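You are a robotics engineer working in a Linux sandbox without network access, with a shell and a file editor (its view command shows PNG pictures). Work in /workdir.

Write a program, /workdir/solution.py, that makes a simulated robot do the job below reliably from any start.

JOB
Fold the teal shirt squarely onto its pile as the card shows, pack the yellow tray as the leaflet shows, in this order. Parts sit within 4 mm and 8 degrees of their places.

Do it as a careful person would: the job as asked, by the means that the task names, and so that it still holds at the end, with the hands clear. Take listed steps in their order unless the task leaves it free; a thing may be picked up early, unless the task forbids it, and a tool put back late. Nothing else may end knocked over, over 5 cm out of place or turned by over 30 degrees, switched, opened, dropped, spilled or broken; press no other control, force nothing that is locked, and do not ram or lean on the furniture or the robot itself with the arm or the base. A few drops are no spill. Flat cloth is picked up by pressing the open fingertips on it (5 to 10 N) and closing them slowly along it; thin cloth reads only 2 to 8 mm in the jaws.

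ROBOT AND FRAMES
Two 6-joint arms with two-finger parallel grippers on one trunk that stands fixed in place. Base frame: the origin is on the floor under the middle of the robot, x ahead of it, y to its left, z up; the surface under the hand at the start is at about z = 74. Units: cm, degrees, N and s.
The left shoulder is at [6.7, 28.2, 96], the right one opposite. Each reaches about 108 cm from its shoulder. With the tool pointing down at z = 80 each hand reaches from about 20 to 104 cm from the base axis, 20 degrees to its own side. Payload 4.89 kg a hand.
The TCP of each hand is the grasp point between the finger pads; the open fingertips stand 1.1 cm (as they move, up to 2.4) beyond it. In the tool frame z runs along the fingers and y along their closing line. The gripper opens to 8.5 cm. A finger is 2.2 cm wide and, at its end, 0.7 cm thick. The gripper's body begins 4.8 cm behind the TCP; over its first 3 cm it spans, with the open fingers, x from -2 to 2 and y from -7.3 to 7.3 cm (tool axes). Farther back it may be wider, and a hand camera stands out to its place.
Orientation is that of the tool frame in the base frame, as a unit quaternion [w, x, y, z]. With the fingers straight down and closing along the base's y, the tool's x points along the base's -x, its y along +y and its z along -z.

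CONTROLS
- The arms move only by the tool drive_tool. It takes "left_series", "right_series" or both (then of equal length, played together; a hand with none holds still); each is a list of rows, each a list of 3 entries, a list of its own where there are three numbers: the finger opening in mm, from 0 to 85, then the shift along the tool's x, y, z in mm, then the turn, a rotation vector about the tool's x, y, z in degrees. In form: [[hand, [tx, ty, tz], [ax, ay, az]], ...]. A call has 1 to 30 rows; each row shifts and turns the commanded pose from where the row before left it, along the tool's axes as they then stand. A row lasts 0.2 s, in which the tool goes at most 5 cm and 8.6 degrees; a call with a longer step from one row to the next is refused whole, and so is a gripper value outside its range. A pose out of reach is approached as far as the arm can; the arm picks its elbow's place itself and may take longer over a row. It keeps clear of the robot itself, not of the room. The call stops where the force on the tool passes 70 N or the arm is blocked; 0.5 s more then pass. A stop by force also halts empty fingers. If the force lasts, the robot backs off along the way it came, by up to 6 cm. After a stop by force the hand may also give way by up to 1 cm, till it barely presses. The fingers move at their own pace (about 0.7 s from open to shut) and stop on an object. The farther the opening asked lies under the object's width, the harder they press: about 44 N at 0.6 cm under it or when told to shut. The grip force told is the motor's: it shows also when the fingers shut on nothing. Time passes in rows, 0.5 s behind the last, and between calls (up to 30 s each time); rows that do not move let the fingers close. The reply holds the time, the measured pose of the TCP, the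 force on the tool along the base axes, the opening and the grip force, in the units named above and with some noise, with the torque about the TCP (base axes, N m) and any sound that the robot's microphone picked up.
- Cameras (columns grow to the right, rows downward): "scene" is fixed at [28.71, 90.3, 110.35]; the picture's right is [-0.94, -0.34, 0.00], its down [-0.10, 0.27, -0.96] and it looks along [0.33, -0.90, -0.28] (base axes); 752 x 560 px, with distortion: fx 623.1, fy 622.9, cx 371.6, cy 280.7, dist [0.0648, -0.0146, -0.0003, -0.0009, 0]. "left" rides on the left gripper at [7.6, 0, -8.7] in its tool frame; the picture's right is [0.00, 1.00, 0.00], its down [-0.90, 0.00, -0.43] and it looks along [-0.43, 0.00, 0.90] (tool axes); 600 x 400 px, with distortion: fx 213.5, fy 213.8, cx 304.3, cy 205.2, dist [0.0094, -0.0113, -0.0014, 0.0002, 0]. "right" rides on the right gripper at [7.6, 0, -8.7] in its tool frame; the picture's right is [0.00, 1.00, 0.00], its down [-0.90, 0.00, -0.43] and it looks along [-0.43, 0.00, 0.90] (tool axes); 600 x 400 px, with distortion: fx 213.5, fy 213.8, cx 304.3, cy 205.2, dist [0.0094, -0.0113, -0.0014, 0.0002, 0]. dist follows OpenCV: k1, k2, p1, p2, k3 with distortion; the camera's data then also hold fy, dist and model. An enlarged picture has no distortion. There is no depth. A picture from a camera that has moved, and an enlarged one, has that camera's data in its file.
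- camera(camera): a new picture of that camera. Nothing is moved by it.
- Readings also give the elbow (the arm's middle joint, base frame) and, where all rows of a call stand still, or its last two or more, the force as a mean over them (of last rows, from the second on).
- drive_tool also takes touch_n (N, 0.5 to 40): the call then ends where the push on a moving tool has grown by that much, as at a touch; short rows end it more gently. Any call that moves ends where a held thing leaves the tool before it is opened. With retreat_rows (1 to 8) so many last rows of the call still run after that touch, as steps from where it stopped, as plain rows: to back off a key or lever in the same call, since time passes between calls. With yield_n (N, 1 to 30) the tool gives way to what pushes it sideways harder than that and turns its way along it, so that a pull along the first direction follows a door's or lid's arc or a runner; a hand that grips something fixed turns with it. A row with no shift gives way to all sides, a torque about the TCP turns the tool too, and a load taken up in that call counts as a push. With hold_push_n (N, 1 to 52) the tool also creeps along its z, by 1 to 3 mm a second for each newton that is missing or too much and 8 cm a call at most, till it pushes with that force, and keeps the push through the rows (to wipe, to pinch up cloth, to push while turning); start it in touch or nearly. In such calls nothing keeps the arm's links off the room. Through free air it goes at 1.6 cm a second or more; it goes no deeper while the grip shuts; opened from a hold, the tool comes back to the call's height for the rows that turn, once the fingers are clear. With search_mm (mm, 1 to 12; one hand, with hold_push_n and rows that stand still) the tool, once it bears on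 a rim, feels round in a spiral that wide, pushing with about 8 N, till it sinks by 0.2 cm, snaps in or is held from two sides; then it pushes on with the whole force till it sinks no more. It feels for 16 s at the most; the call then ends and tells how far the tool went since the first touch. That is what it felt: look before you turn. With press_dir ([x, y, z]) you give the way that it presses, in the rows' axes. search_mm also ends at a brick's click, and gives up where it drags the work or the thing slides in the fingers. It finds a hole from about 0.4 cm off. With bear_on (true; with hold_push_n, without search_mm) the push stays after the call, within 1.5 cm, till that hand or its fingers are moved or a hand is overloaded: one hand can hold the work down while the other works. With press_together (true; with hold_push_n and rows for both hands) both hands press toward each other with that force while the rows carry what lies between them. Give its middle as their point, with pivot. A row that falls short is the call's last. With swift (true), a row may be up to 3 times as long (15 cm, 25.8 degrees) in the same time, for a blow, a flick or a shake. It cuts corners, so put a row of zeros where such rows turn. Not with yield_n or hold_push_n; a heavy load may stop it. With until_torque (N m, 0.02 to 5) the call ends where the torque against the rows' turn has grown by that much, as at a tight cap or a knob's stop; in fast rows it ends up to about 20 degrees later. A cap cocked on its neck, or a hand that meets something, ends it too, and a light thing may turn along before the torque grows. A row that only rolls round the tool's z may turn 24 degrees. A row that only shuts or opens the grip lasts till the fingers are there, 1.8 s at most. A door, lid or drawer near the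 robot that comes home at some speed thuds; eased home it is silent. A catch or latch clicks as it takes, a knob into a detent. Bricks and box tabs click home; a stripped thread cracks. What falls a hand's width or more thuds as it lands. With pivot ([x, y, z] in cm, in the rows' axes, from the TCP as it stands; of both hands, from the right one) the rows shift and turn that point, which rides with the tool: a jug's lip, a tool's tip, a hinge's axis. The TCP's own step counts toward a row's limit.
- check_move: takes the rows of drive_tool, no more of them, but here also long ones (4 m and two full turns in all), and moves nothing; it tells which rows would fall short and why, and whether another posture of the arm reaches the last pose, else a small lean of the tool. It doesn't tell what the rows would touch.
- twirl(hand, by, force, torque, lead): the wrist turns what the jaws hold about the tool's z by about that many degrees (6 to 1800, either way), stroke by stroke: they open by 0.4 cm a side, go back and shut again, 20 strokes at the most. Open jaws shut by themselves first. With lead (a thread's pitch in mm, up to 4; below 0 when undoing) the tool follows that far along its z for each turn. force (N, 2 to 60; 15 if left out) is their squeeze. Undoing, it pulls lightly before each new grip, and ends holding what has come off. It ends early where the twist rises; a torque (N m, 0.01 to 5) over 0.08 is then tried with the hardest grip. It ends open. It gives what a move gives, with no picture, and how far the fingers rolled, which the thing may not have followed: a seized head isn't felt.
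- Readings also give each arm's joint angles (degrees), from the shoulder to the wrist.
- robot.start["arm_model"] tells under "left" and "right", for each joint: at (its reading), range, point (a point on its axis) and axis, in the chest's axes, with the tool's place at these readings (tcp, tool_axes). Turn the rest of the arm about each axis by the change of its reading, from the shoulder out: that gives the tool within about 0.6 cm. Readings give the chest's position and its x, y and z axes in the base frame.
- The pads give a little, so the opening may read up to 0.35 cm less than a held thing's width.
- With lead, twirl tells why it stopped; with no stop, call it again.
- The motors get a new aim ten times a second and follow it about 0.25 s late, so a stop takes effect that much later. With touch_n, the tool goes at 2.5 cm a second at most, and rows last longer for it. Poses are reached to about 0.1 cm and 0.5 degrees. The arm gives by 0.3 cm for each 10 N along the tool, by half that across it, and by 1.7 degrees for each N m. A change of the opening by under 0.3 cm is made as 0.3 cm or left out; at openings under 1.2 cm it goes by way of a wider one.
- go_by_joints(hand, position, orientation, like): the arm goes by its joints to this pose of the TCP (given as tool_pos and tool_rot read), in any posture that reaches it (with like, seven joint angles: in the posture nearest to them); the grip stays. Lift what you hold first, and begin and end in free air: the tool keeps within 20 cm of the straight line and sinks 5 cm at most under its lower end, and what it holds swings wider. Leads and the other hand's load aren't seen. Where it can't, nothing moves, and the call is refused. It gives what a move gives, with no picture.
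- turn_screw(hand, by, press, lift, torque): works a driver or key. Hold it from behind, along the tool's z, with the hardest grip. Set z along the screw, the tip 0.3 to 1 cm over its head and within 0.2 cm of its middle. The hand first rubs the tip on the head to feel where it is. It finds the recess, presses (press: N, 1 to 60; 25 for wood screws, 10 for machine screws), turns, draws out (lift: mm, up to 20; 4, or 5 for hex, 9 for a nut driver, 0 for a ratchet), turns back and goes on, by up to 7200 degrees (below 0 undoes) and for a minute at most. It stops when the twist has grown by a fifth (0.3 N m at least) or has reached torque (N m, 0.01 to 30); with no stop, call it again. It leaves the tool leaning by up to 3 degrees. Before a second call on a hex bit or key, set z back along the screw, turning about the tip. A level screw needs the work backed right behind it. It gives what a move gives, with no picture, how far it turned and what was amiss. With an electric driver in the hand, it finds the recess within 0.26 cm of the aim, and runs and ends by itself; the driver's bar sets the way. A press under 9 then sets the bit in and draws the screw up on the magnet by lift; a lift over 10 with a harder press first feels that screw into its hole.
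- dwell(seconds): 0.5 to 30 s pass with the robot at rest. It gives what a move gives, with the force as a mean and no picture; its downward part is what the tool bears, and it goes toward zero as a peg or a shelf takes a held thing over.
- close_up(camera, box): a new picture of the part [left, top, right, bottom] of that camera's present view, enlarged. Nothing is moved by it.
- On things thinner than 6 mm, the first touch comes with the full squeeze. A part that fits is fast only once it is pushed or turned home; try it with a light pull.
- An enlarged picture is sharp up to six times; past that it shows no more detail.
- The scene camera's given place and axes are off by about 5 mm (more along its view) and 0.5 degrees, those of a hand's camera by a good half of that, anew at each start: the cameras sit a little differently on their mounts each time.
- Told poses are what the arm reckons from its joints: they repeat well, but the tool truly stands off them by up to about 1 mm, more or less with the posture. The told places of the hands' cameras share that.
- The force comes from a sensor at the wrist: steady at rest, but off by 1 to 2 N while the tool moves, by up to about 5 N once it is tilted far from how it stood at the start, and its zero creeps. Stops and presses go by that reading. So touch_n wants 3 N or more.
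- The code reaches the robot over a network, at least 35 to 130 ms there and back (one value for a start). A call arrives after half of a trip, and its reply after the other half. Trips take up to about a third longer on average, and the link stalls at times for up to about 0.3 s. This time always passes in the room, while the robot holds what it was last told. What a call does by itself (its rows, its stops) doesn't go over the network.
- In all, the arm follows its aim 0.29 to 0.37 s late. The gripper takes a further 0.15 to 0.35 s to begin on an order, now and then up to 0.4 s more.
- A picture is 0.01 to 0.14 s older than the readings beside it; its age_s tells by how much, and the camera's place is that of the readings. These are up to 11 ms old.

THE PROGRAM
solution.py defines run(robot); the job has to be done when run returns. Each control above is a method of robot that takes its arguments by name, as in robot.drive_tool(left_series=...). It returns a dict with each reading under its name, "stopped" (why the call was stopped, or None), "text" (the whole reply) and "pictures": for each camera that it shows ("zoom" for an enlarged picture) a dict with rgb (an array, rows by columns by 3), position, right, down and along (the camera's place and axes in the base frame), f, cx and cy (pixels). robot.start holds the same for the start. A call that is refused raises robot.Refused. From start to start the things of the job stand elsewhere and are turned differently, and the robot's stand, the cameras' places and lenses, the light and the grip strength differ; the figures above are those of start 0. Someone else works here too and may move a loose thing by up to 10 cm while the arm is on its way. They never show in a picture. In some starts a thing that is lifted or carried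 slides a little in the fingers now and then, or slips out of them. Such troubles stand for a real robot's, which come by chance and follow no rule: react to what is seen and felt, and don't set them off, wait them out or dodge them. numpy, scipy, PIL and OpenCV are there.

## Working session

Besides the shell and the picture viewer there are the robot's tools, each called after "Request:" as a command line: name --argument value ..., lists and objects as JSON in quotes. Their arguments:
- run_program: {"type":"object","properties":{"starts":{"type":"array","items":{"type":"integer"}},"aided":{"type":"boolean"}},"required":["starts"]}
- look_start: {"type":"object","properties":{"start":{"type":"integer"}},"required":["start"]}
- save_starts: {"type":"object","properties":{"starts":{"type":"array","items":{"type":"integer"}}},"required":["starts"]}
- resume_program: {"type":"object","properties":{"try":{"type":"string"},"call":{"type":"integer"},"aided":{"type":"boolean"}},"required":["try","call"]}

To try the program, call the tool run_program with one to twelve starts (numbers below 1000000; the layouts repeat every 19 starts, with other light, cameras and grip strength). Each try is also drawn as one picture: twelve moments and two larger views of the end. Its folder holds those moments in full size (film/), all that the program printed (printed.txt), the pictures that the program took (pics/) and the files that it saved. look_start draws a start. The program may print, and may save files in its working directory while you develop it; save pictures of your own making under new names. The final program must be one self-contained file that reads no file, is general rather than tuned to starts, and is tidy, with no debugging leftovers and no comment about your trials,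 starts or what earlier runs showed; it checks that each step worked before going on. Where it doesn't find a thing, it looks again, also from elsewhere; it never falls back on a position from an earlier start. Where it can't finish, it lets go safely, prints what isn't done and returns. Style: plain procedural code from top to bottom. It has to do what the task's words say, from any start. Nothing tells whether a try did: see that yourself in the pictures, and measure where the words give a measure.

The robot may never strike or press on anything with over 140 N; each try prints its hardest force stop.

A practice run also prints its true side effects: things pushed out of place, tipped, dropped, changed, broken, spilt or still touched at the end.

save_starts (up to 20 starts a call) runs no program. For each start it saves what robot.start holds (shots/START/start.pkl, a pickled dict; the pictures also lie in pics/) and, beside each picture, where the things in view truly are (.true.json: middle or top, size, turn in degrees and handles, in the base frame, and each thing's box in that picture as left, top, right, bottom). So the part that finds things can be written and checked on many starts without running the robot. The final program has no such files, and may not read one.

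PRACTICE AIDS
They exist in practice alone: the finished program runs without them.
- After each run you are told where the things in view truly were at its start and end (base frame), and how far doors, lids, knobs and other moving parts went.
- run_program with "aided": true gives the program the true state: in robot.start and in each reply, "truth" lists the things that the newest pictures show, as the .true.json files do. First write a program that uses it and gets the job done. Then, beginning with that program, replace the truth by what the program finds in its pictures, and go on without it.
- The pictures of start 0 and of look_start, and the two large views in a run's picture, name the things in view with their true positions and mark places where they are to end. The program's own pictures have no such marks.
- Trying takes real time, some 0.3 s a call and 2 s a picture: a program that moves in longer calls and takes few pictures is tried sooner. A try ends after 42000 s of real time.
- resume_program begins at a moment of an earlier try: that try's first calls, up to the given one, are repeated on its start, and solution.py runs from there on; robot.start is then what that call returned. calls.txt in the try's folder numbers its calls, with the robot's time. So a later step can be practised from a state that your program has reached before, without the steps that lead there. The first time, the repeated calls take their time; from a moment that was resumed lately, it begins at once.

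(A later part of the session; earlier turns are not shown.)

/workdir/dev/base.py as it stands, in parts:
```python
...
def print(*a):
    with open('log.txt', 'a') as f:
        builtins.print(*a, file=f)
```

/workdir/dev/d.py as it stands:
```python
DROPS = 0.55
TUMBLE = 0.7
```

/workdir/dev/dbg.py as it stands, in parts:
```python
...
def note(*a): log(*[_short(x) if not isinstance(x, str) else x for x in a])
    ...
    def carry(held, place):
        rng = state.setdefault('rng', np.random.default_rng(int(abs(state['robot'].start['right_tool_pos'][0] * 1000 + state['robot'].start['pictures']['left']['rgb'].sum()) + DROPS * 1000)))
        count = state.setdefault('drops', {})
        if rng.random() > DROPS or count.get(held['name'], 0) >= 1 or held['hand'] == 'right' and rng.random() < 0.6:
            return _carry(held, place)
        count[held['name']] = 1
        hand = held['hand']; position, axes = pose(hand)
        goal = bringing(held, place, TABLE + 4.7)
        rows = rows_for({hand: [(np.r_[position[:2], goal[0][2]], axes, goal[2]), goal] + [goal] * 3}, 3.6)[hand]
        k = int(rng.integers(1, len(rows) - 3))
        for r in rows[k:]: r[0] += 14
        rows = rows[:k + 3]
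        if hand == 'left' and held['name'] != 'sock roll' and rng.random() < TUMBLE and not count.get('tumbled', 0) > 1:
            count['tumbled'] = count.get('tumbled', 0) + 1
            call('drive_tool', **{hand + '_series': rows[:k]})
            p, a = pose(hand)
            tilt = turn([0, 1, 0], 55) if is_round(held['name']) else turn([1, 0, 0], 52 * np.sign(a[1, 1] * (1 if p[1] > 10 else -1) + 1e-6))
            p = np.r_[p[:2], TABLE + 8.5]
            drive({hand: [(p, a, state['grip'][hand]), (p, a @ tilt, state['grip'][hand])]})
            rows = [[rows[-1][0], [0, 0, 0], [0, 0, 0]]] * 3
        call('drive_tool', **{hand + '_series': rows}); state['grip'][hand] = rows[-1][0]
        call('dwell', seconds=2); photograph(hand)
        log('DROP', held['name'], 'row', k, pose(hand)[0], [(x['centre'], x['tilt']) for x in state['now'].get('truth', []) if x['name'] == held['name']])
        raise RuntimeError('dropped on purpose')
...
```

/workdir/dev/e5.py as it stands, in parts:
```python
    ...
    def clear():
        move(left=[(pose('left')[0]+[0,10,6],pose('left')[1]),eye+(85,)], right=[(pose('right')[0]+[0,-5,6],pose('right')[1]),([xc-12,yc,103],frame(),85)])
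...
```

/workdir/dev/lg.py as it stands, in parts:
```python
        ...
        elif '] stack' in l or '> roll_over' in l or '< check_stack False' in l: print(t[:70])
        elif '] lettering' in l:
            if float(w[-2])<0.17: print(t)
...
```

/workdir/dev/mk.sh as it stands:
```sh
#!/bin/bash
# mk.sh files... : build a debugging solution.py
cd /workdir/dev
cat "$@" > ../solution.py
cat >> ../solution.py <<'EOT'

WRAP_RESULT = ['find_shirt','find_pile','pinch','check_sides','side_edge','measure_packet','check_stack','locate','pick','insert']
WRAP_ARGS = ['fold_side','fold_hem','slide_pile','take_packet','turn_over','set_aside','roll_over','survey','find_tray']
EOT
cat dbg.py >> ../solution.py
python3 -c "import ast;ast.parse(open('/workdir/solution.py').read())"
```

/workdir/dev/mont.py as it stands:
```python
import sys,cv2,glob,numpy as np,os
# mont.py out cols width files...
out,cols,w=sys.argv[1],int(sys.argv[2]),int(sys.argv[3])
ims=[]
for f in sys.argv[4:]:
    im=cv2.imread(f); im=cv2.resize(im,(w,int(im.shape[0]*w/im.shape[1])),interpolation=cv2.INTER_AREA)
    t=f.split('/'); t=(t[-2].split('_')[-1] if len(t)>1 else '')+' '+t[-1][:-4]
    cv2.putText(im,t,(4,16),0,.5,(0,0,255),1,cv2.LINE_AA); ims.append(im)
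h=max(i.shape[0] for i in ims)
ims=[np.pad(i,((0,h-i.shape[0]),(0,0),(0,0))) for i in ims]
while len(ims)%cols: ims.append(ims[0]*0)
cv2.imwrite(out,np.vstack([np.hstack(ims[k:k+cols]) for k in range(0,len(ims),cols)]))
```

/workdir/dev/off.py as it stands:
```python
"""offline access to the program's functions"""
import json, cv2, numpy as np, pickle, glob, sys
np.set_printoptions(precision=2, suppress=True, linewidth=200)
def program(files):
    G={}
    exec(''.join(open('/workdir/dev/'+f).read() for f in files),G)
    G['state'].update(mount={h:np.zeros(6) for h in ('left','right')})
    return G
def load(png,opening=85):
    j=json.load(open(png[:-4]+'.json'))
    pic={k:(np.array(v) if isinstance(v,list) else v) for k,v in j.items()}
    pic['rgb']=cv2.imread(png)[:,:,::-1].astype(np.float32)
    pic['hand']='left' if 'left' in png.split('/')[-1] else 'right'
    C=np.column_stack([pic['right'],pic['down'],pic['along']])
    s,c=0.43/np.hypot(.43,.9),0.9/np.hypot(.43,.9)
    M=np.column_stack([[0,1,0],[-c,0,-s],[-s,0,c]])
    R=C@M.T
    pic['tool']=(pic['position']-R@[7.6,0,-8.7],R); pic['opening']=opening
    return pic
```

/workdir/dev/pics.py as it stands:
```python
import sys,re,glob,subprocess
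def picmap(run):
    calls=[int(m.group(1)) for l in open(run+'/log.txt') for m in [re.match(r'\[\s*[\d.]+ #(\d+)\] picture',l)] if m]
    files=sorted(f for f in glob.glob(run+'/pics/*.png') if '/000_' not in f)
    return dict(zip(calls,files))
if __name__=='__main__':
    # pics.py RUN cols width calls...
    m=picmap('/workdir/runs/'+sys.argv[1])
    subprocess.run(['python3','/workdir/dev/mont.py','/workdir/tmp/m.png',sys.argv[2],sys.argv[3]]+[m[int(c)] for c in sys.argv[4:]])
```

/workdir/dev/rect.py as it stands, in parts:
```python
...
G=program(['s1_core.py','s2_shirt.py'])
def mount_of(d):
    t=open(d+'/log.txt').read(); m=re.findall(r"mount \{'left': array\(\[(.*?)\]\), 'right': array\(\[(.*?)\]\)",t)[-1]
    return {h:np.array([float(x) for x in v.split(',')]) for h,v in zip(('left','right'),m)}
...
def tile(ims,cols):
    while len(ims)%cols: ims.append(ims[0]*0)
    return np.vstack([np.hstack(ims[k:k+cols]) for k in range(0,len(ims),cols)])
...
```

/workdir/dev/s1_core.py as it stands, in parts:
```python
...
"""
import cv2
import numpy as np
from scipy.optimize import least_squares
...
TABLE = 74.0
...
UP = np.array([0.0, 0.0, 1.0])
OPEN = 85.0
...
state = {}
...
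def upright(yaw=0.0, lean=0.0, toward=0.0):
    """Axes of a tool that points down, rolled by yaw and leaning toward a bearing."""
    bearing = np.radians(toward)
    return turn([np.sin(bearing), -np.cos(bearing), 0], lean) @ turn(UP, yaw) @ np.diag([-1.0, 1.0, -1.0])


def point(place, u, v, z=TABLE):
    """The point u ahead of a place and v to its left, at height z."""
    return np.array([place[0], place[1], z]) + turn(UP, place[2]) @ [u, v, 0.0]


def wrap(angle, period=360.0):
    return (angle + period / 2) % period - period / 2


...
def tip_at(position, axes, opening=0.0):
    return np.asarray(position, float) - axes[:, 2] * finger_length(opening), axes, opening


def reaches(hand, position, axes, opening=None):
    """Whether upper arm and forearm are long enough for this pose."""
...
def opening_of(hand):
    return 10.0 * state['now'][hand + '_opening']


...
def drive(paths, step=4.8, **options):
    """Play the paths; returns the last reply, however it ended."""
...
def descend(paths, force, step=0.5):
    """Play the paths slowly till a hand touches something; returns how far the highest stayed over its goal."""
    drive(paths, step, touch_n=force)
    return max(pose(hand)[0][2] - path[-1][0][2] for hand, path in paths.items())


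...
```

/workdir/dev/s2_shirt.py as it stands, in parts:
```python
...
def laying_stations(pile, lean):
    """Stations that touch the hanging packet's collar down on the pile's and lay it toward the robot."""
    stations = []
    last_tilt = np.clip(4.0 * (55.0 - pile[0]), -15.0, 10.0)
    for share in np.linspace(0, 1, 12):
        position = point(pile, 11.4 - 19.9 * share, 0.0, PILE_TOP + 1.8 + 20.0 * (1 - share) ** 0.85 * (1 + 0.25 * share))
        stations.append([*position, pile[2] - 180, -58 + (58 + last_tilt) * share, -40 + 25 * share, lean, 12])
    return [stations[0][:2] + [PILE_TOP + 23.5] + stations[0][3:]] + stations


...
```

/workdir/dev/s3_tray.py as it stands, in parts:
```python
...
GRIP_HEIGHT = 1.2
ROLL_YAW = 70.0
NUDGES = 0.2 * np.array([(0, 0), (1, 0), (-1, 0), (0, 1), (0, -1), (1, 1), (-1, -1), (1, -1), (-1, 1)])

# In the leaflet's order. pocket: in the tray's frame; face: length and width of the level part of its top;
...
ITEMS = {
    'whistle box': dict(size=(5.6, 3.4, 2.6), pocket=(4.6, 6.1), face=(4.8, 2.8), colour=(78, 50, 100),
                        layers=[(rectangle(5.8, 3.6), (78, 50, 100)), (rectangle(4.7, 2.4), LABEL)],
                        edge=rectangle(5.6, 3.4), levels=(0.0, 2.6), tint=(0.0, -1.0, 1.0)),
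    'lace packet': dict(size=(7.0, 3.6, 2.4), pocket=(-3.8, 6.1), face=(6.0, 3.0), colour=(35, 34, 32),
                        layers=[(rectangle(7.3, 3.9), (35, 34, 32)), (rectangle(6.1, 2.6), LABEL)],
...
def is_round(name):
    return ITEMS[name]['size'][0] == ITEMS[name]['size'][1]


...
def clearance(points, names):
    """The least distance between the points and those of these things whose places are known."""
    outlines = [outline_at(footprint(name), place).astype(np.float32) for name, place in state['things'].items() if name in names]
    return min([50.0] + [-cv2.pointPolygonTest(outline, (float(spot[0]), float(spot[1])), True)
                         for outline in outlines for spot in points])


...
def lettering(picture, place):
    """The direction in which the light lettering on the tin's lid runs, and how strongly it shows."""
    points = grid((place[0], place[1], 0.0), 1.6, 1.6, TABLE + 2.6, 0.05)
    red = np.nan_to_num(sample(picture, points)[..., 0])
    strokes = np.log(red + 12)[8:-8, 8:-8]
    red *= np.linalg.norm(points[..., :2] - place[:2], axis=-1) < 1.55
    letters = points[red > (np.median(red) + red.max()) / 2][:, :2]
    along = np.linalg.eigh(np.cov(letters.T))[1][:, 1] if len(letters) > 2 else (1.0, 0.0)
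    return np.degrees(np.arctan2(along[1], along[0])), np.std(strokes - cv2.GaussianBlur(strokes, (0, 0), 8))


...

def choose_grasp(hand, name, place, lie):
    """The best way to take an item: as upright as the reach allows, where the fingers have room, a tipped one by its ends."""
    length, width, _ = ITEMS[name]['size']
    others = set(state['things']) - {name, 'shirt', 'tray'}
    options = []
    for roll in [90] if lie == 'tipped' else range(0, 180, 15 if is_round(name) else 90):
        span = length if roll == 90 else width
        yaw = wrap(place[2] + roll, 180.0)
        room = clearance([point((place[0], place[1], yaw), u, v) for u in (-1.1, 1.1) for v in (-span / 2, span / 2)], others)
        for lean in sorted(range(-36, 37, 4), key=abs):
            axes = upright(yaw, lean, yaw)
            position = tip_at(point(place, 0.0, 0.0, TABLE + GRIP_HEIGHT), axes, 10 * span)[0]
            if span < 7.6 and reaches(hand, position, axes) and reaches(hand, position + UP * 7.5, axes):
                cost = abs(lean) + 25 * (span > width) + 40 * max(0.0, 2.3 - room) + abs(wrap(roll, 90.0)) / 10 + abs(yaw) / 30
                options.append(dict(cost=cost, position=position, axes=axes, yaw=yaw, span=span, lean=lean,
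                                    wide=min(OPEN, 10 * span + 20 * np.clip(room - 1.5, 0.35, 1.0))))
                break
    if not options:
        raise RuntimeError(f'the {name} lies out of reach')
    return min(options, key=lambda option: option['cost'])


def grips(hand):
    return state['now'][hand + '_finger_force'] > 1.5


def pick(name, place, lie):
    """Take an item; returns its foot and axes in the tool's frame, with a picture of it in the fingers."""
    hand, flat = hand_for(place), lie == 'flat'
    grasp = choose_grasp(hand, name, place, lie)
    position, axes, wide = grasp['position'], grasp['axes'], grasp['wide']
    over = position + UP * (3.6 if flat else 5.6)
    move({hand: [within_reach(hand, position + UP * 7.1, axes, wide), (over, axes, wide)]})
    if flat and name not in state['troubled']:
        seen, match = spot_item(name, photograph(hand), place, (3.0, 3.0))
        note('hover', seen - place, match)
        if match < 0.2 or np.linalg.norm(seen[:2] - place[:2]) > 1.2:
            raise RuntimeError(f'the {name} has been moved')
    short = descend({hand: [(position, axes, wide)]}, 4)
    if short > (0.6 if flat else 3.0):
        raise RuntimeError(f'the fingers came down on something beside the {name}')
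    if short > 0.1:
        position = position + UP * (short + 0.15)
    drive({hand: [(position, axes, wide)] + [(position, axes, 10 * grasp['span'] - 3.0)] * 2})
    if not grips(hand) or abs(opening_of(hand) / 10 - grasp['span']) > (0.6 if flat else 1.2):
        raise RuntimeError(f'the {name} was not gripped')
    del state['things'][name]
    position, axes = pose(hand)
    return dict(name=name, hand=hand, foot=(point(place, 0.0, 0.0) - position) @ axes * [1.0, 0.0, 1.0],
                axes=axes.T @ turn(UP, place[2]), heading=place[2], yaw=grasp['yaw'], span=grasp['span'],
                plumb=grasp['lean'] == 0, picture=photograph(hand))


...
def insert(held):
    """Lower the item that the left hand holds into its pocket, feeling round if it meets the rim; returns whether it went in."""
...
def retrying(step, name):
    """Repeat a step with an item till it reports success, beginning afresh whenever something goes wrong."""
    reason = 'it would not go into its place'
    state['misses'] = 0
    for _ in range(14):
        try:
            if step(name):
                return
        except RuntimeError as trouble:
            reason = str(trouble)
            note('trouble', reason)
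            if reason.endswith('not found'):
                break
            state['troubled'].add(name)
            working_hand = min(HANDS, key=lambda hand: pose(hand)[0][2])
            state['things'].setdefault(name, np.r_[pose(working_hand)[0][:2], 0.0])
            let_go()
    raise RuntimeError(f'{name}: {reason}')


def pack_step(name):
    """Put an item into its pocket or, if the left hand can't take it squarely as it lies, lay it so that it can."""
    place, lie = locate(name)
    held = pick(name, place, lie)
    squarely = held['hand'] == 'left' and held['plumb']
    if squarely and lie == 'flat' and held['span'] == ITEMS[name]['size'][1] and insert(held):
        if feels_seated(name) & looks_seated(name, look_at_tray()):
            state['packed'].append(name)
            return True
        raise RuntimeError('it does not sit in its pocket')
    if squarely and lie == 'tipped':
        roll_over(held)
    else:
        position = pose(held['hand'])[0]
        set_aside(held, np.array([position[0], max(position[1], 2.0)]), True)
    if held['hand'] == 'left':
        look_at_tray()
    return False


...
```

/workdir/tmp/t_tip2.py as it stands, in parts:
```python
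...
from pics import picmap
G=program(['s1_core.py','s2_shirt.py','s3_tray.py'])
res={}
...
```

```bash
cd /workdir; python3 dev/lg.py 025 | cut -c1-130; grep -h "SHIRT check" runs/025_*/log.txt | cut -c14-330 | sed 's/own.*neck/neck/'
```

```text
== 025_start10
#101] stack (0.87, -0.30, -1.03, 0.33, -0.65, 1.02)
#132] NOTE stopped in row 5 (left hand): the held thing left the tool; the commanded pose is now the  []
#133] short 1.45
#134] trouble the whistle box slipped out of the fingers
#137] < locate ([73.96 25.52 79.73], askew) open 85.1 84
#146] DROP whistle box row 4 [74.22 19.23 82.54] [([79.7, 18.6, 75.7], 90)]
#151] < locate ([79.72 18.73 80.  ], tipped) open 85.1 8
#154] trouble the whistle box was not gripped
#157] inspect whistle box [79.92 18.63 80.  ] 0.89 [80.25 18.61 80.64] 0.61
#157] < locate ([79.92 18.63 80.  ], tipped) open 85.1 8
#160] trouble the whistle box was not gripped
#163] < locate ([79.82 18.53 80.  ], tipped) open 85.1 8
#166] trouble the whistle box was not gripped
#169] < locate ([79.72 18.73 80.  ], tipped) open 85.1 8
#172] trouble the whistle box was not gripped
#175] inspect whistle box [79.92 18.63 80.  ] 0.88 [80.22 18.61 80.65] 0.64
#175] < locate ([79.92 18.63 80.  ], tipped) open 85.1 8
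#178] trouble the whistle box was not gripped
#181] < locate ([79.82 18.83 80.  ], tipped) open 85.1 8
#184] trouble the whistle box was not gripped
#187] < locate ([79.72 18.73 80.  ], tipped) open 85.1 8
#190] trouble the whistle box was not gripped
#193] < locate ([79.62 18.63 80.  ], tipped) open 85.1 8
#196] trouble the whistle box was not gripped
#199] < locate ([79.52 18.83 80.  ], tipped) open 85.1 8
#202] trouble the whistle box was not gripped
#205] inspect whistle box [79.72 18.73 80.  ] 0.90 [80.11 18.7  82.55] 0.64
#205] < locate ([79.72 18.73 80.  ], tipped) open 85.1 8
#208] trouble the whistle box was not gripped
#211] < locate ([79.62 18.63 80.  ], tipped) open 85.1 8
#214] trouble the whistle box was not gripped
== 025_start15
#103] stack (0.20, 0.60, -0.59, 0.46, -0.71, 0.46)
#133] DROP whistle box row 10 [63.   26.45 82.27] [([63.0, 25.9, 76.5], 15)]
#136] < locate ([ 62.84  26.05 -92.71], askew) open 85.2
#152] trouble the whistle box was not gripped
#183] DROP lace packet row 3 [ 84.3  -31.21  82.23] [([85.2, -40.4, 75.2], 0)]
#194] follow lace packet 0.20 0.99
#227] DROP swim cap box row 10 [71.31 30.34 82.53] []
#232] < locate ([ 72.31  21.44 -10.  ], tipped) open 84.
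#236] > roll_over ({name: swim cap box, hand: left, foot: [0.01 0.   2
#245] inspect swim cap box [ 57.56  -9.51 -20.  ] 0.84 [ 57.22 -10.74 -19.66] 0.54
#245] < locate ([ 57.56  -9.51 -20.  ], tipped) open 85.
#249] > roll_over ({name: swim cap box, hand: left, foot: [-0.01  0.  
#300] follow wristband 0.45 0.94
== 025_start18
#107] stack (-0.66, -0.13, -0.85, 1.14, -0.66, 0.28)
#137] DROP whistle box row 14 [66.18 43.35 82.48] [([66.0, 43.2, 76.2], 18)]
#140] < locate ([66.23 43.2   7.33], askew) open 84.8 85
#146] follow whistle box -0.30 0.47
#245] NOTE  ['left hand out of reach, approached as far as the arm can: row 5 (row 5: joint 3 at its end (1 is at the shoulder); s
#248] DROP wristband row 1 [84.92 26.03 82.53] [([83.1, 26.0, 75.6], 0)]
#276] DROP sock roll row 3 [68.23 22.61 82.08] [([71.7, 19.5, 75.7], 0)]
== 025_start3
#100] stack (0.30, -0.24, -0.81, 0.27, -0.75, 0.07)
#146] DROP lace packet row 4 [ 83.11 -24.93  82.15] [([82.8, -34.6, 75.2], 0)]
#242] DROP sock roll row 8 [55.93 32.05 82.21] [([57.5, 32.8, 76.6], 8)]
#245] < locate ([57.45 32.76 25.05], askew) open 85.3 85
#263] NOTE stopped in row 6 (left hand): the held thing left the tool; the commanded pose is now the  []
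#263] trouble the sock roll slipped out of the fingers
== 025_start7
#47] DROP lace packet row 1 [ 79.38 -44.12  82.28] [([77.6, -40.5, 75.2], 0)]
#121] stack (-0.92, 0.28, -0.75, 1.18, -0.70, 0.16)
#134] follow whistle box 0.20 0.98
#150] DROP whistle box row 6 [68.51 11.49 82.55] [([70.4, 11.1, 75.3], 0)]
#212] DROP swim cap box row 2 [76.84 36.54 82.56] [([77.1, 34.1, 75.3], 0)]
#242] DROP pin tin row 1 [76.9  25.44 82.18] [([75.9, 22.5, 75.3], 0)]
#272] DROP wristband row 7 [45.15 24.69 82.22] [([47.0, 27.0, 76.9], 0)]
#277] < locate ([ 47.05  26.97 260.8 ], askew) open 85.0
== 025_start9
#96] stack (0.83, 1.04, -0.02, 0.67, 0.33, 0.41)
#125] DROP whistle box row 3 [82.08  5.57 82.49] [([82.5, 7.0, 75.3], 0)]
#167] DROP lace packet row 1 [80.63  9.55 82.48] [([83.2, 3.8, 75.2], 0)]
#175] trouble the lace packet was not gripped
#220] DROP swim cap box row 15 [70.58 24.8  82.57] [([68.0, 22.7, 76.6], 0)]
#225] < locate ([ 68.12  22.71 -60.14], askew) open 85.3
#263] DROP pin tin row 9 [66.67 27.86 82.25] [([66.5, 27.8, 75.7], 0)]
#266] < locate ([66.59 27.85 97.98], askew) open 85.3 85
 SHIRT check_stack top 3.3 mid [-1.4, -0.2, 1.2] corners [[10.5, 8.1, 0.5], [10.0, -9.0, 0.4], [-10.5, 8.3, 0.8], [-11.6, -7.9, 1.2]] neck [10.8, -1.0, 0.1]
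 SHIRT check_stack top 2.8 mid [-1.5, 0.2, 1.1] corners [[8.5, 10.2, 0.5], [9.4, -8.7, 0.7], [-11.6, 8.3, 1.5], [-11.6, -7.7, 2.1]] neck [9.9, 1.4, 0.1]
 SHIRT check_stack top 3.1 mid [-2.5, -0.0, 1.1] corners [[8.1, 9.1, 0.4], [8.9, -8.0, 0.4], [-11.8, 8.3, 1.3], [-12.6, -7.8, 1.8]] neck [9.3, 0.2, 0.1]
 SHIRT check_stack top 3.1 mid [-1.5, 0.2, 1.1] corners [[8.7, 9.3, 0.4], [9.5, -8.6, 0.7], [-10.9, 8.4, 1.3], [-12.4, -7.5, 1.3]] neck [10.3, 0.5, 0.1]
 SHIRT check_stack top 3.1 mid [-2.7, 0.1, 1.1] corners [[8.1, 9.0, 0.6], [8.1, -9.0, 0.6], [-12.2, 8.2, 2.2], [-12.2, -7.3, 1.1]] neck [9.0, -0.0, 0.1]
SHIRT check_stack top 3.0 mid [-2.0, 0.4, 1.1] corners [[10.0, 9.5, 0.1], [9.8, -8.7, 0.7], [-11.3, 8.6, 1.7], [-12.3, -7.4, 0.0]] neck [10.8, 1.4, 0.1]
```

```bash
cd /workdir; grep -E "#(15[1-7])\]" runs/025_start10/log.txt | cut -c1-170; grep -E "#(14[3-9]|15[0-6])\]" runs/025_start15/log.txt | grep -v picture| cut -c1-170;  grep -E "#(17[0-6])\]" runs/025_start9/log.txt | grep -v picture| cut -c1-170; python3 dev/pics.py 025_start10 2 700 151 157
```

```text
[ 342.9 #151] picture {'camera': 'left'}
[ 342.9 #151] inspect whistle box [79.72 18.73 80.  ] 0.89 [79.87 19.11 80.25] 0.78
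[ 342.9 #151] < locate ([79.72 18.73 80.  ], tipped) open 85.1 84.0 cpu 0.6
[ 347.4 #153] NOTE stopped in row 10 (left hand): the force on the tool changed by as much as was asked; the  []
[ 349.2 #154] trouble the whistle box was not gripped
[ 353.6 #157] picture {'camera': 'left'}
[ 353.6 #157] inspect whistle box [79.92 18.63 80.  ] 0.89 [80.25 18.61 80.64] 0.61
[ 353.6 #157] < locate ([79.92 18.63 80.  ], tipped) open 85.1 84.0 cpu 0.3
[ 323.1 #145] < set_aside None open 50.4 85.2 cpu 0.2
[ 327.8 #149] inspect whistle box [ 53.26  15.89 -90.  ] 0.77 [ 53.32  15.98 -92.82] 1.00
[ 327.8 #149] < locate ([ 53.32  15.98 -92.82], flat) open 84.8 85.2 cpu 0.3
[ 335.6 #152] trouble the whistle box was not gripped
[ 341.6 #172] inspect lace packet [ 83.13   3.95 -80.  ] 0.72 [ 83.33   3.84 -82.12] 1.00
[ 341.6 #172] < locate ([ 83.33   3.84 -82.12], flat) open 84.7 85.3 cpu 0.7
[ 349.1 #175] trouble the lace packet was not gripped
```

View /workdir/tmp/m.png

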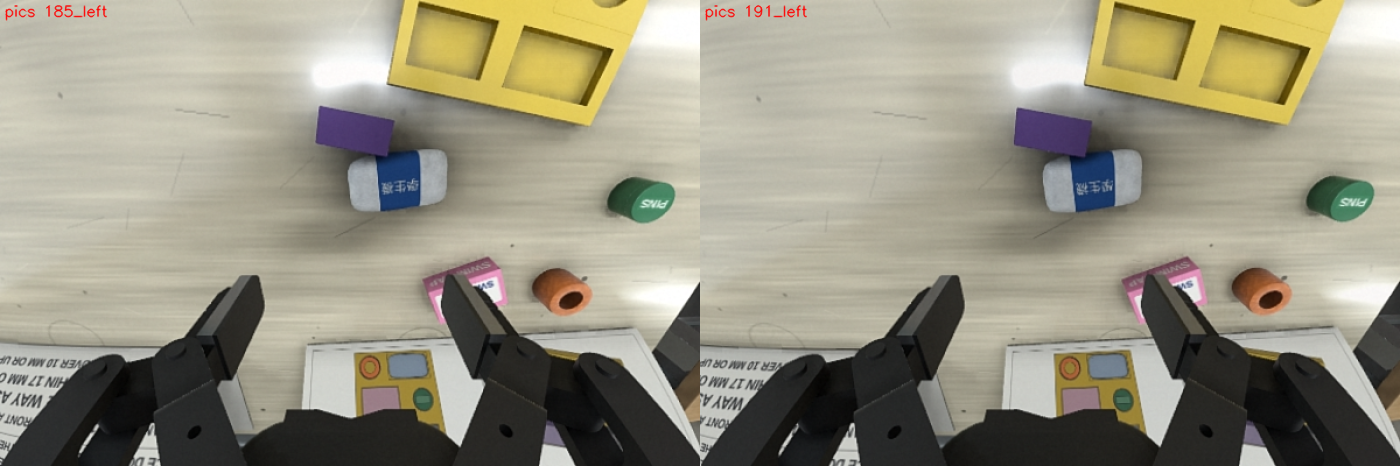

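```bash
cd /workdir/dev; python3 - <<'EOT'
t=open('s3_tray.py').read()
def rep(a,b):
    global t
    assert t.count(a)==1,(t.count(a),a)
    t=t.replace(a,b)
def between(a,b,new):
    global t
    i=t.index(a); j=t.index(b,i); t=t[:i]+new+t[j:]
between("def choose_grasp(","def grips(",'''def choose_grasp(hand, name, place, lie):
    """The best way to take an item: as upright as the reach allows, where the fingers have room, and not one that has failed.

    A square grasp is upright, central and across the item, or by its ends if it is tipped.
    """
    length, width, _ = ITEMS[name]['size']
    others = set(state['things']) - {name, 'shirt', 'tray'}
    tipped = lie == 'tipped'
    any_way = is_round(name) and not tipped
    options = []
    for roll, aside in product(range(0, 180, 15 if any_way else 90), (0.0, -0.8, 0.8) if state['failed'] and not any_way else (0.0,)):
        span = length if roll == 90 else width
        yaw = wrap(place[2] + roll, 180.0)
        frame = (place[0], place[1], yaw)
        room = clearance([point(frame, aside + u, v) for u in (-1.1, 1.1) for v in (-span / 2, span / 2)], others)
        square = aside == 0 and (any_way or (roll == 90) == tipped)
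        for lean in sorted(range(-36, 37, 4), key=abs):
            axes = upright(yaw, lean, yaw)
            position = tip_at(point(frame, aside, 0.0, TABLE + GRIP_HEIGHT), axes, 10 * span)[0]
            if span < 7.6 and reaches(hand, position, axes) and reaches(hand, position + UP * 7.5, axes):
                cost = (abs(lean) + 25 * (not square) + 40 * max(0.0, 2.3 - room) + abs(wrap(roll, 90.0)) / 10 + abs(yaw) / 30
                        + 20 * state['failed'].count((roll // 45, aside)))
                options.append(dict(cost=cost, kind=(roll // 45, aside), position=position, axes=axes, yaw=yaw, span=span,
                                    square=square and lean == 0, wide=min(OPEN, 10 * span + 20 * np.clip(room - 1.5, 0.35, 1.0))))
                break
    if not options:
        raise RuntimeError(f'the {name} lies out of reach')
    return min(options, key=lambda option: option['cost'])


''')
rep('''    short = descend({hand: [(position, axes, wide)]}, 4)
''','''    state['failed'].append(grasp['kind'])
    short = descend({hand: [(position, axes, wide)]}, 4)
''')
rep('''    drive({hand: [(position, axes, wide)] + [(position, axes, 10 * grasp['span'] - 3.0)] * 2})
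    if not grips(hand) or abs(opening_of(hand) / 10 - grasp['span']) > (0.6 if flat else 1.2):
        raise RuntimeError(f'the {name} was not gripped')
''','''    least = grasp['span'] if flat else min(ITEMS[name]['size'])
    for width in [grasp['span'], *np.arange(grasp['span'], least - 0.2, -0.3)]:
        drive({hand: [(position, axes, state['grip'][hand])] + [(position, axes, 10 * width - 3.0)] * 2})
        note('grip', opening_of(hand), state['now'][hand + '_finger_force'])
        if grips(hand):
            break
    if not grips(hand) or opening_of(hand) / 10 > grasp['span'] + (0.6 if flat else 1.2):
        raise RuntimeError(f'the {name} was not gripped')
    state['failed'].clear()
''')
rep('''yaw=grasp['yaw'], span=grasp['span'],
                plumb=grasp['lean'] == 0, picture''','''yaw=grasp['yaw'],
                square=hand == 'left' and grasp['square'], picture''')
rep('''    squarely = held['hand'] == 'left' and held['plumb']
    if squarely and lie == 'flat' and held['span'] == ITEMS[name]['size'][1] and insert(held):''','''    if held['square'] and lie == 'flat' and insert(held):''')
rep("    if squarely and lie == 'tipped':","    if held['square'] and lie == 'tipped':")
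rep("    state['misses'] = 0\n","    state.update(misses=0, failed=[])\n")
rep("    return np.degrees(np.arctan2(along[1], along[0])), np.std","    return np.degrees(np.arctan2(along[1], along[0])) + LETTER_SLANT, np.std")
rep("ROLL_YAW = 70.0\n","ROLL_YAW = 70.0\nLETTER_SLANT = 3.0\n")
open('s3_tray.py','w').write(t)
t=open('s1_core.py').read()
rep("import cv2\n","from itertools import product\n\nimport cv2\n")
open('s1_core.py','w').write(t)
t=open('s2_shirt.py').read()
rep("11.4 - 19.9 * share","11.7 - 19.9 * share")
open('s2_shirt.py','w').write(t)
l=open('lg.py').read()
l=l.replace("        elif '] lettering'","        elif '] grip' in l:\n            if float(w[-1])<3 or float(w[-1])>22: print(t)\n        elif '] lettering'")
open('lg.py','w').write(l)
EOT
printf 'DROPS = 0.62\nTUMBLE = 0.8\n' > d.py; sed -i "s/count.get('tumbled', 0) > 1/count.get('tumbled', 0) > 2/" dbg.py; ./mk.sh s1_core.py s2_shirt.py s3_tray.py s4_run.py d.py
```

```text
(no output)
```

Request:
run_program --starts '[10,0,1,4,11,16]' --aided true

```text
start 10: the program ran to its end; ended at 686 s after 369 calls; force stops 0; side effects: none; picture: runs/026_start10/film.png
truly, at the start (base frame, cm): teal sports shirt middle [82.4, -5.0, 74.2], its own corners (two of the hem, then the upper outer ends) [[59.2, -21.7, 74.2], [59.3, 11.6, 74.2], [93.9, 20.2, 74.3], [93.9, -30.3, 74.3]], the middle of its top edge [102.7, -5.0, 74.2], 100% lying open; sports tray middle [68.6, 31.2, 74.6], turned -100.0 degrees; sock roll middle [83.7, 22.3, 75.7], turned -83.0 degrees; wristband middle [95.9, 41.2, 75.6], turned -166.0 degrees; pin tin middle [85.5, 45.3, 75.3], turned -91.0 degrees; swim cap box middle [95.9, 30.7, 75.3], turned -67.0 degrees; lace packet middle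 [98.0, -40.7, 75.2], turned 120.0 degrees; whistle box middle [99.9, -55.8, 75.3], turned -79.0 degrees; folded sports shirt middle [74.9, -44.2, 77.1], turned -109.0 degrees; folded sports shirt middle [74.8, -43.6, 75.0], turned -112.0 degrees
truly, at the end (base frame, cm): teal sports shirt middle [72.2, -42.9, 79.2], its own corners (two of the hem, then the upper outer ends) [[81.9, -43.1, 78.8], [77.5, -50.3, 78.6], [77.9, -40.6, 79.4], [75.8, -47.6, 79.0]], the middle of its top edge [83.4, -47.5, 78.3], 30% lying open; sports tray middle [68.6, 31.2, 74.6], turned -100.0 degrees; sock roll middle [63.0, 35.3, 76.1], turned 79.0 degrees; wristband middle [61.3, 27.2, 76.0], turned -164.0 degrees; pin tin middle [69.4, 36.3, 75.7], turned -100.0 degrees; swim cap box middle [67.9, 27.9, 75.7], turned 79.0 degrees; lace packet middle [75.1, 33.9, 75.6], turned -100.0 degrees; whistle box middle [73.6, 25.5, 75.7], turned 80.0 degrees; folded sports shirt middle [74.7, -43.5, 77.1], turned -109.0 degrees; folded sports shirt middle [74.7, -43.2, 75.0], turned -108.0 degrees

start 0: the program ran to its end; ended at 547 s after 297 calls; force stops 0; side effects: none; picture: runs/026_start0/film.png
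truly, at the start (base frame, cm): teal sports shirt middle [62.4, -15.0, 74.2], its own corners (two of the hem, then the upper outer ends) [[39.2, -31.7, 74.2], [39.3, 1.6, 74.2], [73.9, 10.2, 74.3], [73.9, -40.3, 74.3]], the middle of its top edge [82.7, -15.0, 74.2], 100% lying open; sports tray middle [47.6, 21.1, 74.6], turned -91.0 degrees; sock roll middle [68.7, 17.0, 75.7], turned 85.0 degrees; wristband middle [74.2, 30.7, 75.6], turned 71.0 degrees; pin tin middle [63.1, 26.2, 75.3], turned -34.0 degrees; swim cap box middle [63.9, 42.2, 75.3], turned 37.0 degrees; lace packet middle [82.4, -56.7, 75.2], turned 41.0 degrees; whistle box middle [74.0, -67.8, 75.3], turned -21.0 degrees; tray leaflet middle [95.1, 19.0, 87.3], turned -91.0 degrees
truly, at the end (base frame, cm): teal sports shirt middle [50.7, -58.4, 79.4], its own corners (two of the hem, then the upper outer ends) [[58.8, -52.1, 78.4], [59.3, -61.7, 78.8], [53.3, -52.9, 79.7], [56.4, -62.5, 79.7]], the middle of its top edge [62.1, -55.2, 78.3], 27% lying open; sports tray middle [47.6, 21.0, 74.6], turned -91.0 degrees; sock roll middle [41.5, 24.3, 76.1], turned 89.0 degrees; wristband middle [41.2, 15.9, 76.0], turned 71.0 degrees; pin tin middle [47.8, 26.2, 75.7], turned 89.0 degrees; swim cap box middle [47.6, 17.7, 75.7], turned 89.0 degrees; lace packet middle [53.9, 24.6, 75.6], turned 89.0 degrees; whistle box middle [53.7, 16.3, 75.7], turned 89.0 degrees; folded sports shirt middle [52.4, -58.4, 77.1], turned -76.0 degrees; folded sports shirt middle [52.2, -57.6, 75.0], turned -78.0 degrees

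start 1: the program ran to its end; ended at 684 s after 369 calls; force stops 0; side effects: none; picture: runs/026_start1/film.png
truly, at the start (base frame, cm): teal sports shirt middle [77.4, -10.0, 74.2], its own corners (two of the hem, then the upper outer ends) [[54.2, -26.7, 74.2], [54.3, 6.6, 74.2], [88.9, 15.2, 74.3], [88.9, -35.3, 74.3]], the middle of its top edge [97.7, -10.0, 74.2], 100% lying open; sports tray middle [60.8, 18.5, 74.6], turned 177.0 degrees; sock roll middle [78.6, 25.8, 75.7], turned 139.0 degrees; wristband middle [93.9, 32.2, 75.6], turned 142.0 degrees; pin tin middle [93.0, 18.5, 75.3], turned 49.0 degrees; swim cap box middle [72.1, 36.7, 75.3], turned -55.0 degrees; lace packet middle [86.5, -55.6, 75.2], turned -51.0 degrees; whistle box middle [89.7, -39.7, 75.3], turned 68.0 degrees; folded sports shirt middle [67.0, -51.0, 77.1], turned -94.0 degrees; folded sports shirt middle [66.8, -51.0, 75.0], turned -97.0 degrees
truly, at the end (base frame, cm): teal sports shirt middle [63.8, -50.2, 79.3], its own corners (two of the hem, then the upper outer ends) [[72.6, -48.5, 78.3], [71.6, -56.1, 78.5], [67.2, -47.9, 79.4], [67.9, -55.8, 79.3]], the middle of its top edge [76.0, -50.7, 78.3], 28% lying open; sports tray middle [60.8, 18.5, 74.6], turned 177.0 degrees; sock roll middle [64.1, 24.6, 76.1], turned 178.0 degrees; wristband middle [56.0, 25.0, 76.0], turned 142.0 degrees; pin tin middle [65.9, 18.2, 75.7], turned 178.0 degrees; swim cap box middle [57.3, 18.6, 75.7], turned -2.0 degrees; lace packet middle [64.3, 12.2, 75.6], turned -3.0 degrees; whistle box middle [55.9, 12.6, 75.7], turned 177.0 degrees; folded sports shirt middle [66.3, -51.0, 77.1], turned -94.0 degrees; folded sports shirt middle [66.2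, -51.1, 75.0], turned -95.0 degrees

start 4: the program ran to its end; ended at 547 s after 311 calls; force stops 0; side effects: none; picture: runs/026_start4/film.png
truly, at the start (base frame, cm): teal sports shirt middle [77.4, -15.0, 74.2], its own corners (two of the hem, then the upper outer ends) [[54.2, -31.7, 74.2], [54.3, 1.6, 74.2], [88.9, 10.2, 74.3], [88.9, -40.3, 74.3]], the middle of its top edge [97.7, -15.0, 74.2], 100% lying open; sports tray middle [66.7, 33.1, 74.6], turned 151.0 degrees; sock roll middle [78.5, 14.3, 75.7], turned -150.0 degrees; wristband middle [85.3, 36.4, 75.6], turned 157.0 degrees; pin tin middle [61.5, 11.7, 75.3], turned -104.0 degrees; swim cap box middle [88.3, 23.1, 75.3], turned 15.0 degrees; lace packet middle [92.2, -67.6, 75.2], turned 42.0 degrees; whistle box middle [87.9, -46.1, 75.3], turned -138.0 degrees
truly, at the end (base frame, cm): teal sports shirt middle [64.2, -54.2, 79.3], its own corners (two of the hem, then the upper outer ends) [[73.3, -49.7, 78.8], [72.0, -59.7, 78.5], [68.1, -50.9, 80.0], [69.5, -59.0, 80.0]], the middle of its top edge [75.9, -52.7, 78.3], 28% lying open; sports tray middle [66.7, 33.1, 74.6], turned 151.0 degrees; sock roll middle [72.5, 37.2, 76.1], turned 151.0 degrees; wristband middle [65.3, 41.2, 76.0], turned 158.0 degrees; pin tin middle [71.4, 30.6, 75.7], turned -29.0 degrees; swim cap box middle [63.8, 34.8, 75.7], turned -29.0 degrees; lace packet middle [67.1, 26.0, 75.6], turned -29.0 degrees; whistle box middle [59.8, 30.1, 75.7], turned 150.0 degrees; folded sports shirt middle [66.2, -54.3, 77.1], turned -86.0 degrees; folded sports shirt middle [66.1, -53.7, 75.0], turned -86.0 degrees

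start 11: the program ran to its end; ended at 548 s after 289 calls; force stops 0; side effects: none; picture: runs/026_start11/film.png
truly, at the start (base frame, cm): teal sports shirt middle [75.2, 6.5, 74.2], its own corners (two of the hem, then the upper outer ends) [[52.2, -10.3, 74.2], [52.0, 23.0, 74.2], [86.5, 31.8, 74.3], [86.9, -18.7, 74.3]], the middle of its top edge [95.5, 6.6, 74.2], 100% lying open; sports tray middle [68.6, 38.2, 74.6], turned -99.0 degrees; sock roll middle [82.4, 61.1, 75.7], turned -179.0 degrees; wristband middle [91.5, 48.1, 75.6], turned -102.0 degrees; pin tin middle [71.4, 59.9, 75.3], turned 84.0 degrees; swim cap box middle [88.4, 37.4, 75.3], turned 81.0 degrees; lace packet middle [83.4, -32.4, 75.2], turned -110.0 degrees; whistle box middle [86.0, -43.6, 75.3], turned 72.0 degrees; folded sports shirt middle [65.5, -27.4, 77.1], turned -91.0 degrees; folded sports shirt middle [65.3, -27.3, 75.0], turned -94.0 degrees
truly, at the end (base frame, cm): teal sports shirt middle [64.2, -27.4, 79.4], its own corners (two of the hem, then the upper outer ends) [[73.7, -23.2, 78.4], [71.4, -31.6, 78.3], [68.9, -23.3, 79.9], [67.5, -32.3, 79.6]], the middle of its top edge [76.2, -27.4, 78.3], 27% lying open; sports tray middle [68.6, 38.2, 74.6], turned -99.0 degrees; sock roll middle [62.8, 42.2, 76.1], turned -99.0 degrees; wristband middle [61.5, 34.0, 76.0], turned -102.0 degrees; pin tin middle [69.3, 43.3, 75.7], turned 80.0 degrees; swim cap box middle [68.1, 34.8, 75.7], turned 81.0 degrees; lace packet middle [75.2, 41.0, 75.6], turned -99.0 degrees; whistle box middle [74.0, 32.8, 75.7], turned 82.0 degrees; folded sports shirt middle [65.5, -27.4, 77.1], turned -91.0 degrees; folded sports shirt middle [65.3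, -27.3, 75.0], turned -94.0 degrees

start 16: the program ran to its end; ended at 616 s after 343 calls; force stops 0; side effects: none; picture: runs/026_start16/film.png
truly, at the start (base frame, cm): teal sports shirt middle [82.4, -5.0, 74.2], its own corners (two of the hem, then the upper outer ends) [[59.2, -21.7, 74.2], [59.3, 11.6, 74.2], [93.9, 20.2, 74.3], [93.9, -30.3, 74.3]], the middle of its top edge [102.7, -5.0, 74.2], 100% lying open; sports tray middle [66.7, 33.1, 74.6], turned -90.0 degrees; sock roll middle [96.5, 33.7, 75.7], turned 55.0 degrees; wristband middle [95.2, 49.2, 75.6], turned 178.0 degrees; pin tin middle [83.5, 40.1, 75.3], turned -14.0 degrees; swim cap box middle [82.6, 29.5, 75.3], turned -101.0 degrees; lace packet middle [86.0, -61.4, 75.2], turned -60.0 degrees; whistle box middle [96.3, -46.0, 75.3], turned -107.0 degrees; folded sports shirt middle [74.1, -40.3, 77.1], turned -97.0 degrees; folded sports shirt middle [73.9, -40.6, 75.0], turned -99.0 degrees
truly, at the end (base frame, cm): teal sports shirt middle [72.8, -40.0, 79.4], its own corners (two of the hem, then the upper outer ends) [[82.0, -37.9, 78.3], [78.1, -47.4, 78.4], [77.2, -36.4, 79.5], [76.8, -45.5, 79.3]], the middle of its top edge [84.6, -41.8, 78.3], 27% lying open; sports tray middle [66.7, 33.1, 74.6], turned -90.0 degrees; sock roll middle [60.4, 36.3, 76.1], turned -90.0 degrees; wristband middle [60.4, 27.8, 76.0], turned 179.0 degrees; pin tin middle [66.7, 38.3, 75.7], turned -81.0 degrees; swim cap box middle [66.7, 29.7, 75.7], turned 91.0 degrees; lace packet middle [72.8, 37.0, 75.6], turned -89.0 degrees; whistle box middle [72.9, 28.6, 75.7], turned 91.0 degrees; folded sports shirt middle [73.7, -40.3, 77.1], turned -97.0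 degrees; folded sports shirt middle [73.5, -40.6, 75.0], turned -98.0 degrees
```

```bash
cd /workdir; python3 dev/lg.py 026 | cut -c1-110 | grep -v "] inspect"; grep -h "SHIRT check" runs/026_*/log.txt | cut -c14-330 | sed 's/own.*neck/neck/'
```

```text
== 026_start0
#50] DROP sock roll row 1 [70.4  18.98 82.06] [([68.6, 17.1, 75.7], 0)]
#116] stack (0.39, 0.65, -0.86, 0.30, -0.69, -0.41)
#148] DROP whistle box row 3 [72.76  4.08 82.51] [([73.0, 5.6, 75.3], 0)]
#177] DROP lace packet row 17 [78.34  2.99 81.94] [([78.3, -0.4, 75.2], 0)]
#208] DROP swim cap box row 8 [47.5  17.73 81.98] [([50.1, 24.0, 77.4], 23)]
#213] < locate ([ 49.93  23.67 -91.09], askew) open 85.3
== 026_start1
#117] stack (-0.31, 0.93, -0.26, 0.83, -0.79, 0.37)
#146] NOTE  ['left hand out of reach, approached as far as the arm can: row 8 (row 8: joint 3 at its end (1 is
#149] DROP whistle box row 6 [71.    7.89 82.49] [([71.9, 6.8, 75.7], 90)]
#152] < locate ([71.8   6.59 30.  ], tipped) open 85.1 8
#156] > roll_over ({name: whistle box, hand: left, foot: [-0.04 -0.   
#165] < locate ([ 69.54  -9.74 -20.  ], tipped) open 85.
#168] grip 53.10 0.10
#169] grip 53.10 0.20
#170] grip 49.90 0.10
#171] grip 47.20 0.00
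#172] grip 44.00 0.00
#173] grip 41.30 0.10
#174] grip 38.10 0.10
#175] grip 34.70 0.10
#176] grip 32.00 0.10
#177] grip 28.80 0.00
#178] grip 25.90 0.00
#179] grip 22.70 0.20
#179] trouble the whistle box was not gripped
#185] < locate ([ 74.14 -17.44 -20.  ], tipped) open 85.
#197] < locate ([ 73.24   1.66 -20.  ], tipped) open 85.
#201] > roll_over ({name: whistle box, hand: left, foot: [-0.06 -0.   
#210] < locate ([ 69.54  -9.74 -20.  ], tipped) open 85.
#214] > roll_over ({name: whistle box, hand: left, foot: [-0.05  0.   
#264] DROP lace packet row 4 [75.56  5.43 82.47] [([76.2, 6.1, 75.2], 0)]
#294] DROP swim cap box row 2 [71.98 36.76 82.53] [([70.4, 35.5, 75.3], 0)]
== 026_start10
#101] stack (-0.43, 0.23, -0.30, 1.53, 0.19, 1.09)
#149] follow lace packet 0.55 0.98
#163] DROP lace packet row 7 [79.04 17.48 82.28] [([80.2, 14.1, 75.2], 0)]
#209] DROP swim cap box row 14 [76.16 28.94 82.58] [([78.0, 26.6, 77.2], 28)]
#214] < locate ([78.03 26.5  38.51], askew) open 84.8 85
#217] grip 52.80 28.60
#251] NOTE  ['left hand out of reach, approached as far as the arm can: row 5 (row 5: joint 3 at its end (1 is
#254] DROP pin tin row 2 [85.52 45.32 82.49] [([80.6, 45.3, 75.3], 0)]
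#283] NOTE  ['left hand out of reach, approached as far as the arm can: row 3 (row 3: joint 3 at its end (1 is
#286] DROP wristband row 1 [95.65 41.25 82.52] [([95.3, 41.3, 75.6], 0)]
#295] follow wristband 0.50 0.93
#316] DROP sock roll row 8 [77.51 27.31 82.11] [([81.3, 25.0, 76.4], 9)]
#333] proud sock roll 0.49
#336] trouble it does not sit in its pocket
#338] < locate ([63.01 35.22 79.47], askew) open 85.1 85
== 026_start11
#52] DROP swim cap box row 1 [88.49 37.43 82.48] [([90.7, 37.0, 75.3], 0)]
#124] stack (0.59, -0.24, -0.71, 0.25, -0.56, 0.24)
#182] NOTE  ['left hand out of reach, approached as far as the arm can: row 3 (row 3: joint 3 at its end (1 is
#185] DROP lace packet row 2 [83.14  2.53 82.5 ] [([81.9, 3.0, 75.2], 0)]
#266] DROP sock roll row 1 [78.54 57.27 82.06] [([81.6, 60.4, 75.7], 0)]
== 026_start16
#103] stack (1.03, 0.20, -0.76, -0.06, -0.55, -0.21)
#118] NOTE stopped in row 14 (right hand): the held thing left the tool; the commanded pose is now th []
#118] trouble the right hand did not arrive (stopped in row 14 (right hand): the held thing left the tool; the
#142] DROP whistle box row 10 [77.25 16.95 82.27] [([78.2, 14.4, 75.3], 0)]
#152] NOTE stopped in row 5 (left hand): the held thing left the tool; the commanded pose is now the  []
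#152] trouble the left hand did not arrive (stopped in row 5 (left hand): the held thing left the tool; the co
#163] follow whistle box 0.20 0.98
#216] DROP swim cap box row 18 [69.94 29.54 82.51] [([67.2, 27.1, 76.6], 0)]
#221] < locate ([ 67.18  27.01 -66.02], askew) open 85.2
#258] follow pin tin 0.05 0.69
#277] DROP wristband row 1 [89.47 45.62 82.18] [([95.0, 49.3, 75.6], 0)]
#307] DROP sock roll row 1 [94.36 36.79 82.16] [([96.3, 33.8, 75.7], 0)]
== 026_start4
#115] stack (0.00, 0.06, -0.54, 0.55, -0.73, 0.60)
#144] NOTE  ['left hand out of reach, approached as far as the arm can: row 5 (row 5: joint 3 at its end (1 is
#147] DROP whistle box row 3 [80.96  5.79 82.46] [([80.2, 6.7, 75.3], 0)]
#191] DROP lace packet row 8 [72.53 18.29 82.47] [([71.4, 15.5, 77.1], 37)]
#196] < locate ([71.81 15.57 -8.44], askew) open 85.2 85
#236] DROP swim cap box row 2 [88.42 23.23 82.51] [([88.8, 21.4, 75.3], 0)]
 SHIRT check_stack top 3.3 mid [-1.6, 0.4, 1.2] corners [[8.8, 9.8, 0.2], [9.9, -8.3, 0.6], [-11.1, 8.5, 0.9], [-10.3, -7.4, 3.1]] neck [10.3, 0.7, 0.1]
 SHIRT check_stack top 3.2 mid [-2.5, 0.6, 1.1] corners [[8.6, 10.1, 0.3], [9.0, -7.9, 0.3], [-11.9, 8.6, 2.3], [-12.7, -7.2, 1.3]] neck [9.7, 1.0, 0.1]
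 SHIRT check_stack top 3.0 mid [-2.5, -0.2, 1.0] corners [[7.9, 9.9, 0.4], [9.3, -9.1, 0.5], [-12.0, 8.7, 1.6], [-13.3, -8.3, 1.3]] neck [9.6, -0.9, 0.1]
 SHIRT check_stack top 3.2 mid [-1.3, -0.0, 1.2] corners [[9.7, 8.2, 0.0], [10.0, -8.9, 0.6], [-10.4, 8.5, 0.8], [-11.7, -7.8, 0.9]] neck [10.7, 0.2, 0.1]
 SHIRT check_stack top 3.2 mid [-0.9, 0.2, 1.2] corners [[10.3, 8.9, 0.4], [10.0, -9.2, 0.2], [-10.3, 8.5, 2.1], [-11.3, -7.6, 0.7]] neck [11.1, -0.1, 0.1]
 SHIRT check_stack top 3.1 mid [-2.0, 0.1, 1.1] corners [[8.3, 9.8, 0.2], [9.3, -8.2, 0.6], [-11.9, 8.1, 1.5], [-11.7, -7.7, 2.0]] neck [9.7, 0.9, 0.1]
```

```bash
cd /workdir; grep -E "#(24[7-9]|25[0-9]|26[0-9])\]" runs/026_start16/log.txt | grep -v "NOTE" | cut -c1-150; grep -E "turn_over" -A1 runs/026_start10/log.txt | cut -c1-120; python3 - <<'EOT'
import sys,re; sys.path.insert(0,'/workdir/dev')
from rect import *
from pics import picmap
d='/workdir/runs/026_start16'; pm=picmap(d); G['state']['mount']=mount_of(d)
ks=[k for k in pm if 248<k<272]; print(ks)
ims=[cv2.imread(pm[k]) for k in ks]
ims=[cv2.resize(i[60:330,160:440],None,fx=1.1,fy=1.1) for i in ims]
cv2.imwrite('/workdir/tmp/m.png',tile(ims,6))
EOT
```

```text
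[ 473.2 #249] picture {'camera': 'left'}
[ 473.2 #249] sits swim cap box [ 0. -0.] 0.81
[ 475.1 #251] picture {'camera': 'left'}
[ 475.1 #251] inspect pin tin [83.48 40.25  0.  ] 0.89 [83.52 40.17 -0.  ] 1.00
[ 475.1 #251] lettering 0.19878331 False
[ 475.1 #251] < locate ([ 83.52  40.17 165.94], flat) open 85.2 85.2 cpu 0.0
[ 476.5 #253] picture {'camera': 'left'}
[ 476.5 #253] hover [  -0.3     0.   -165.94] 0.87
[ 485.1 #255] grip 38.00 4.20
[ 485.1 #256] picture {'camera': 'left'}
[ 485.1 #256] < pick {name: pin tin, hand: left, foot: [-0.   -0.    3.48], heading: 165.94, yaw: -14.06, square: True, picture: {pic}} open 38.0 85.2
[ 488.1 #258] picture {'camera': 'left'}
[ 488.1 #258] follow pin tin 0.05 0.69
[ 493.0 #261] short 0.11
[ 495.1 #262] < insert True open 45.2 85.2 cpu 0.0
[ 498.8 #264] proud pin tin -0.02
[ 502.9 #267] picture {'camera': 'left'}
[ 502.9 #267] sits pin tin [0. 0.] 0.87
[ 505.1 #269] picture {'camera': 'left'}
[ 505.1 #269] inspect wristband [95.18 49.25  0.  ] 0.91 [95.23 49.23 -0.01] 0.81
[ 505.1 #269] < locate ([ 95.23  49.23 270.54], flat) open 85.2 85.2 cpu 0.0
[ 210.4 #92] > turn_over ([60.64 -7.43 -2.14], [ 75.04 -31.32 -19.32])
[ 228.8 #96] < turn_over None open 85.1 24.0 cpu 0.2
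[ 249.3 #101] picture {'camera': 'right'}
[249, 251, 253, 256, 258, 267, 269, 271]
```

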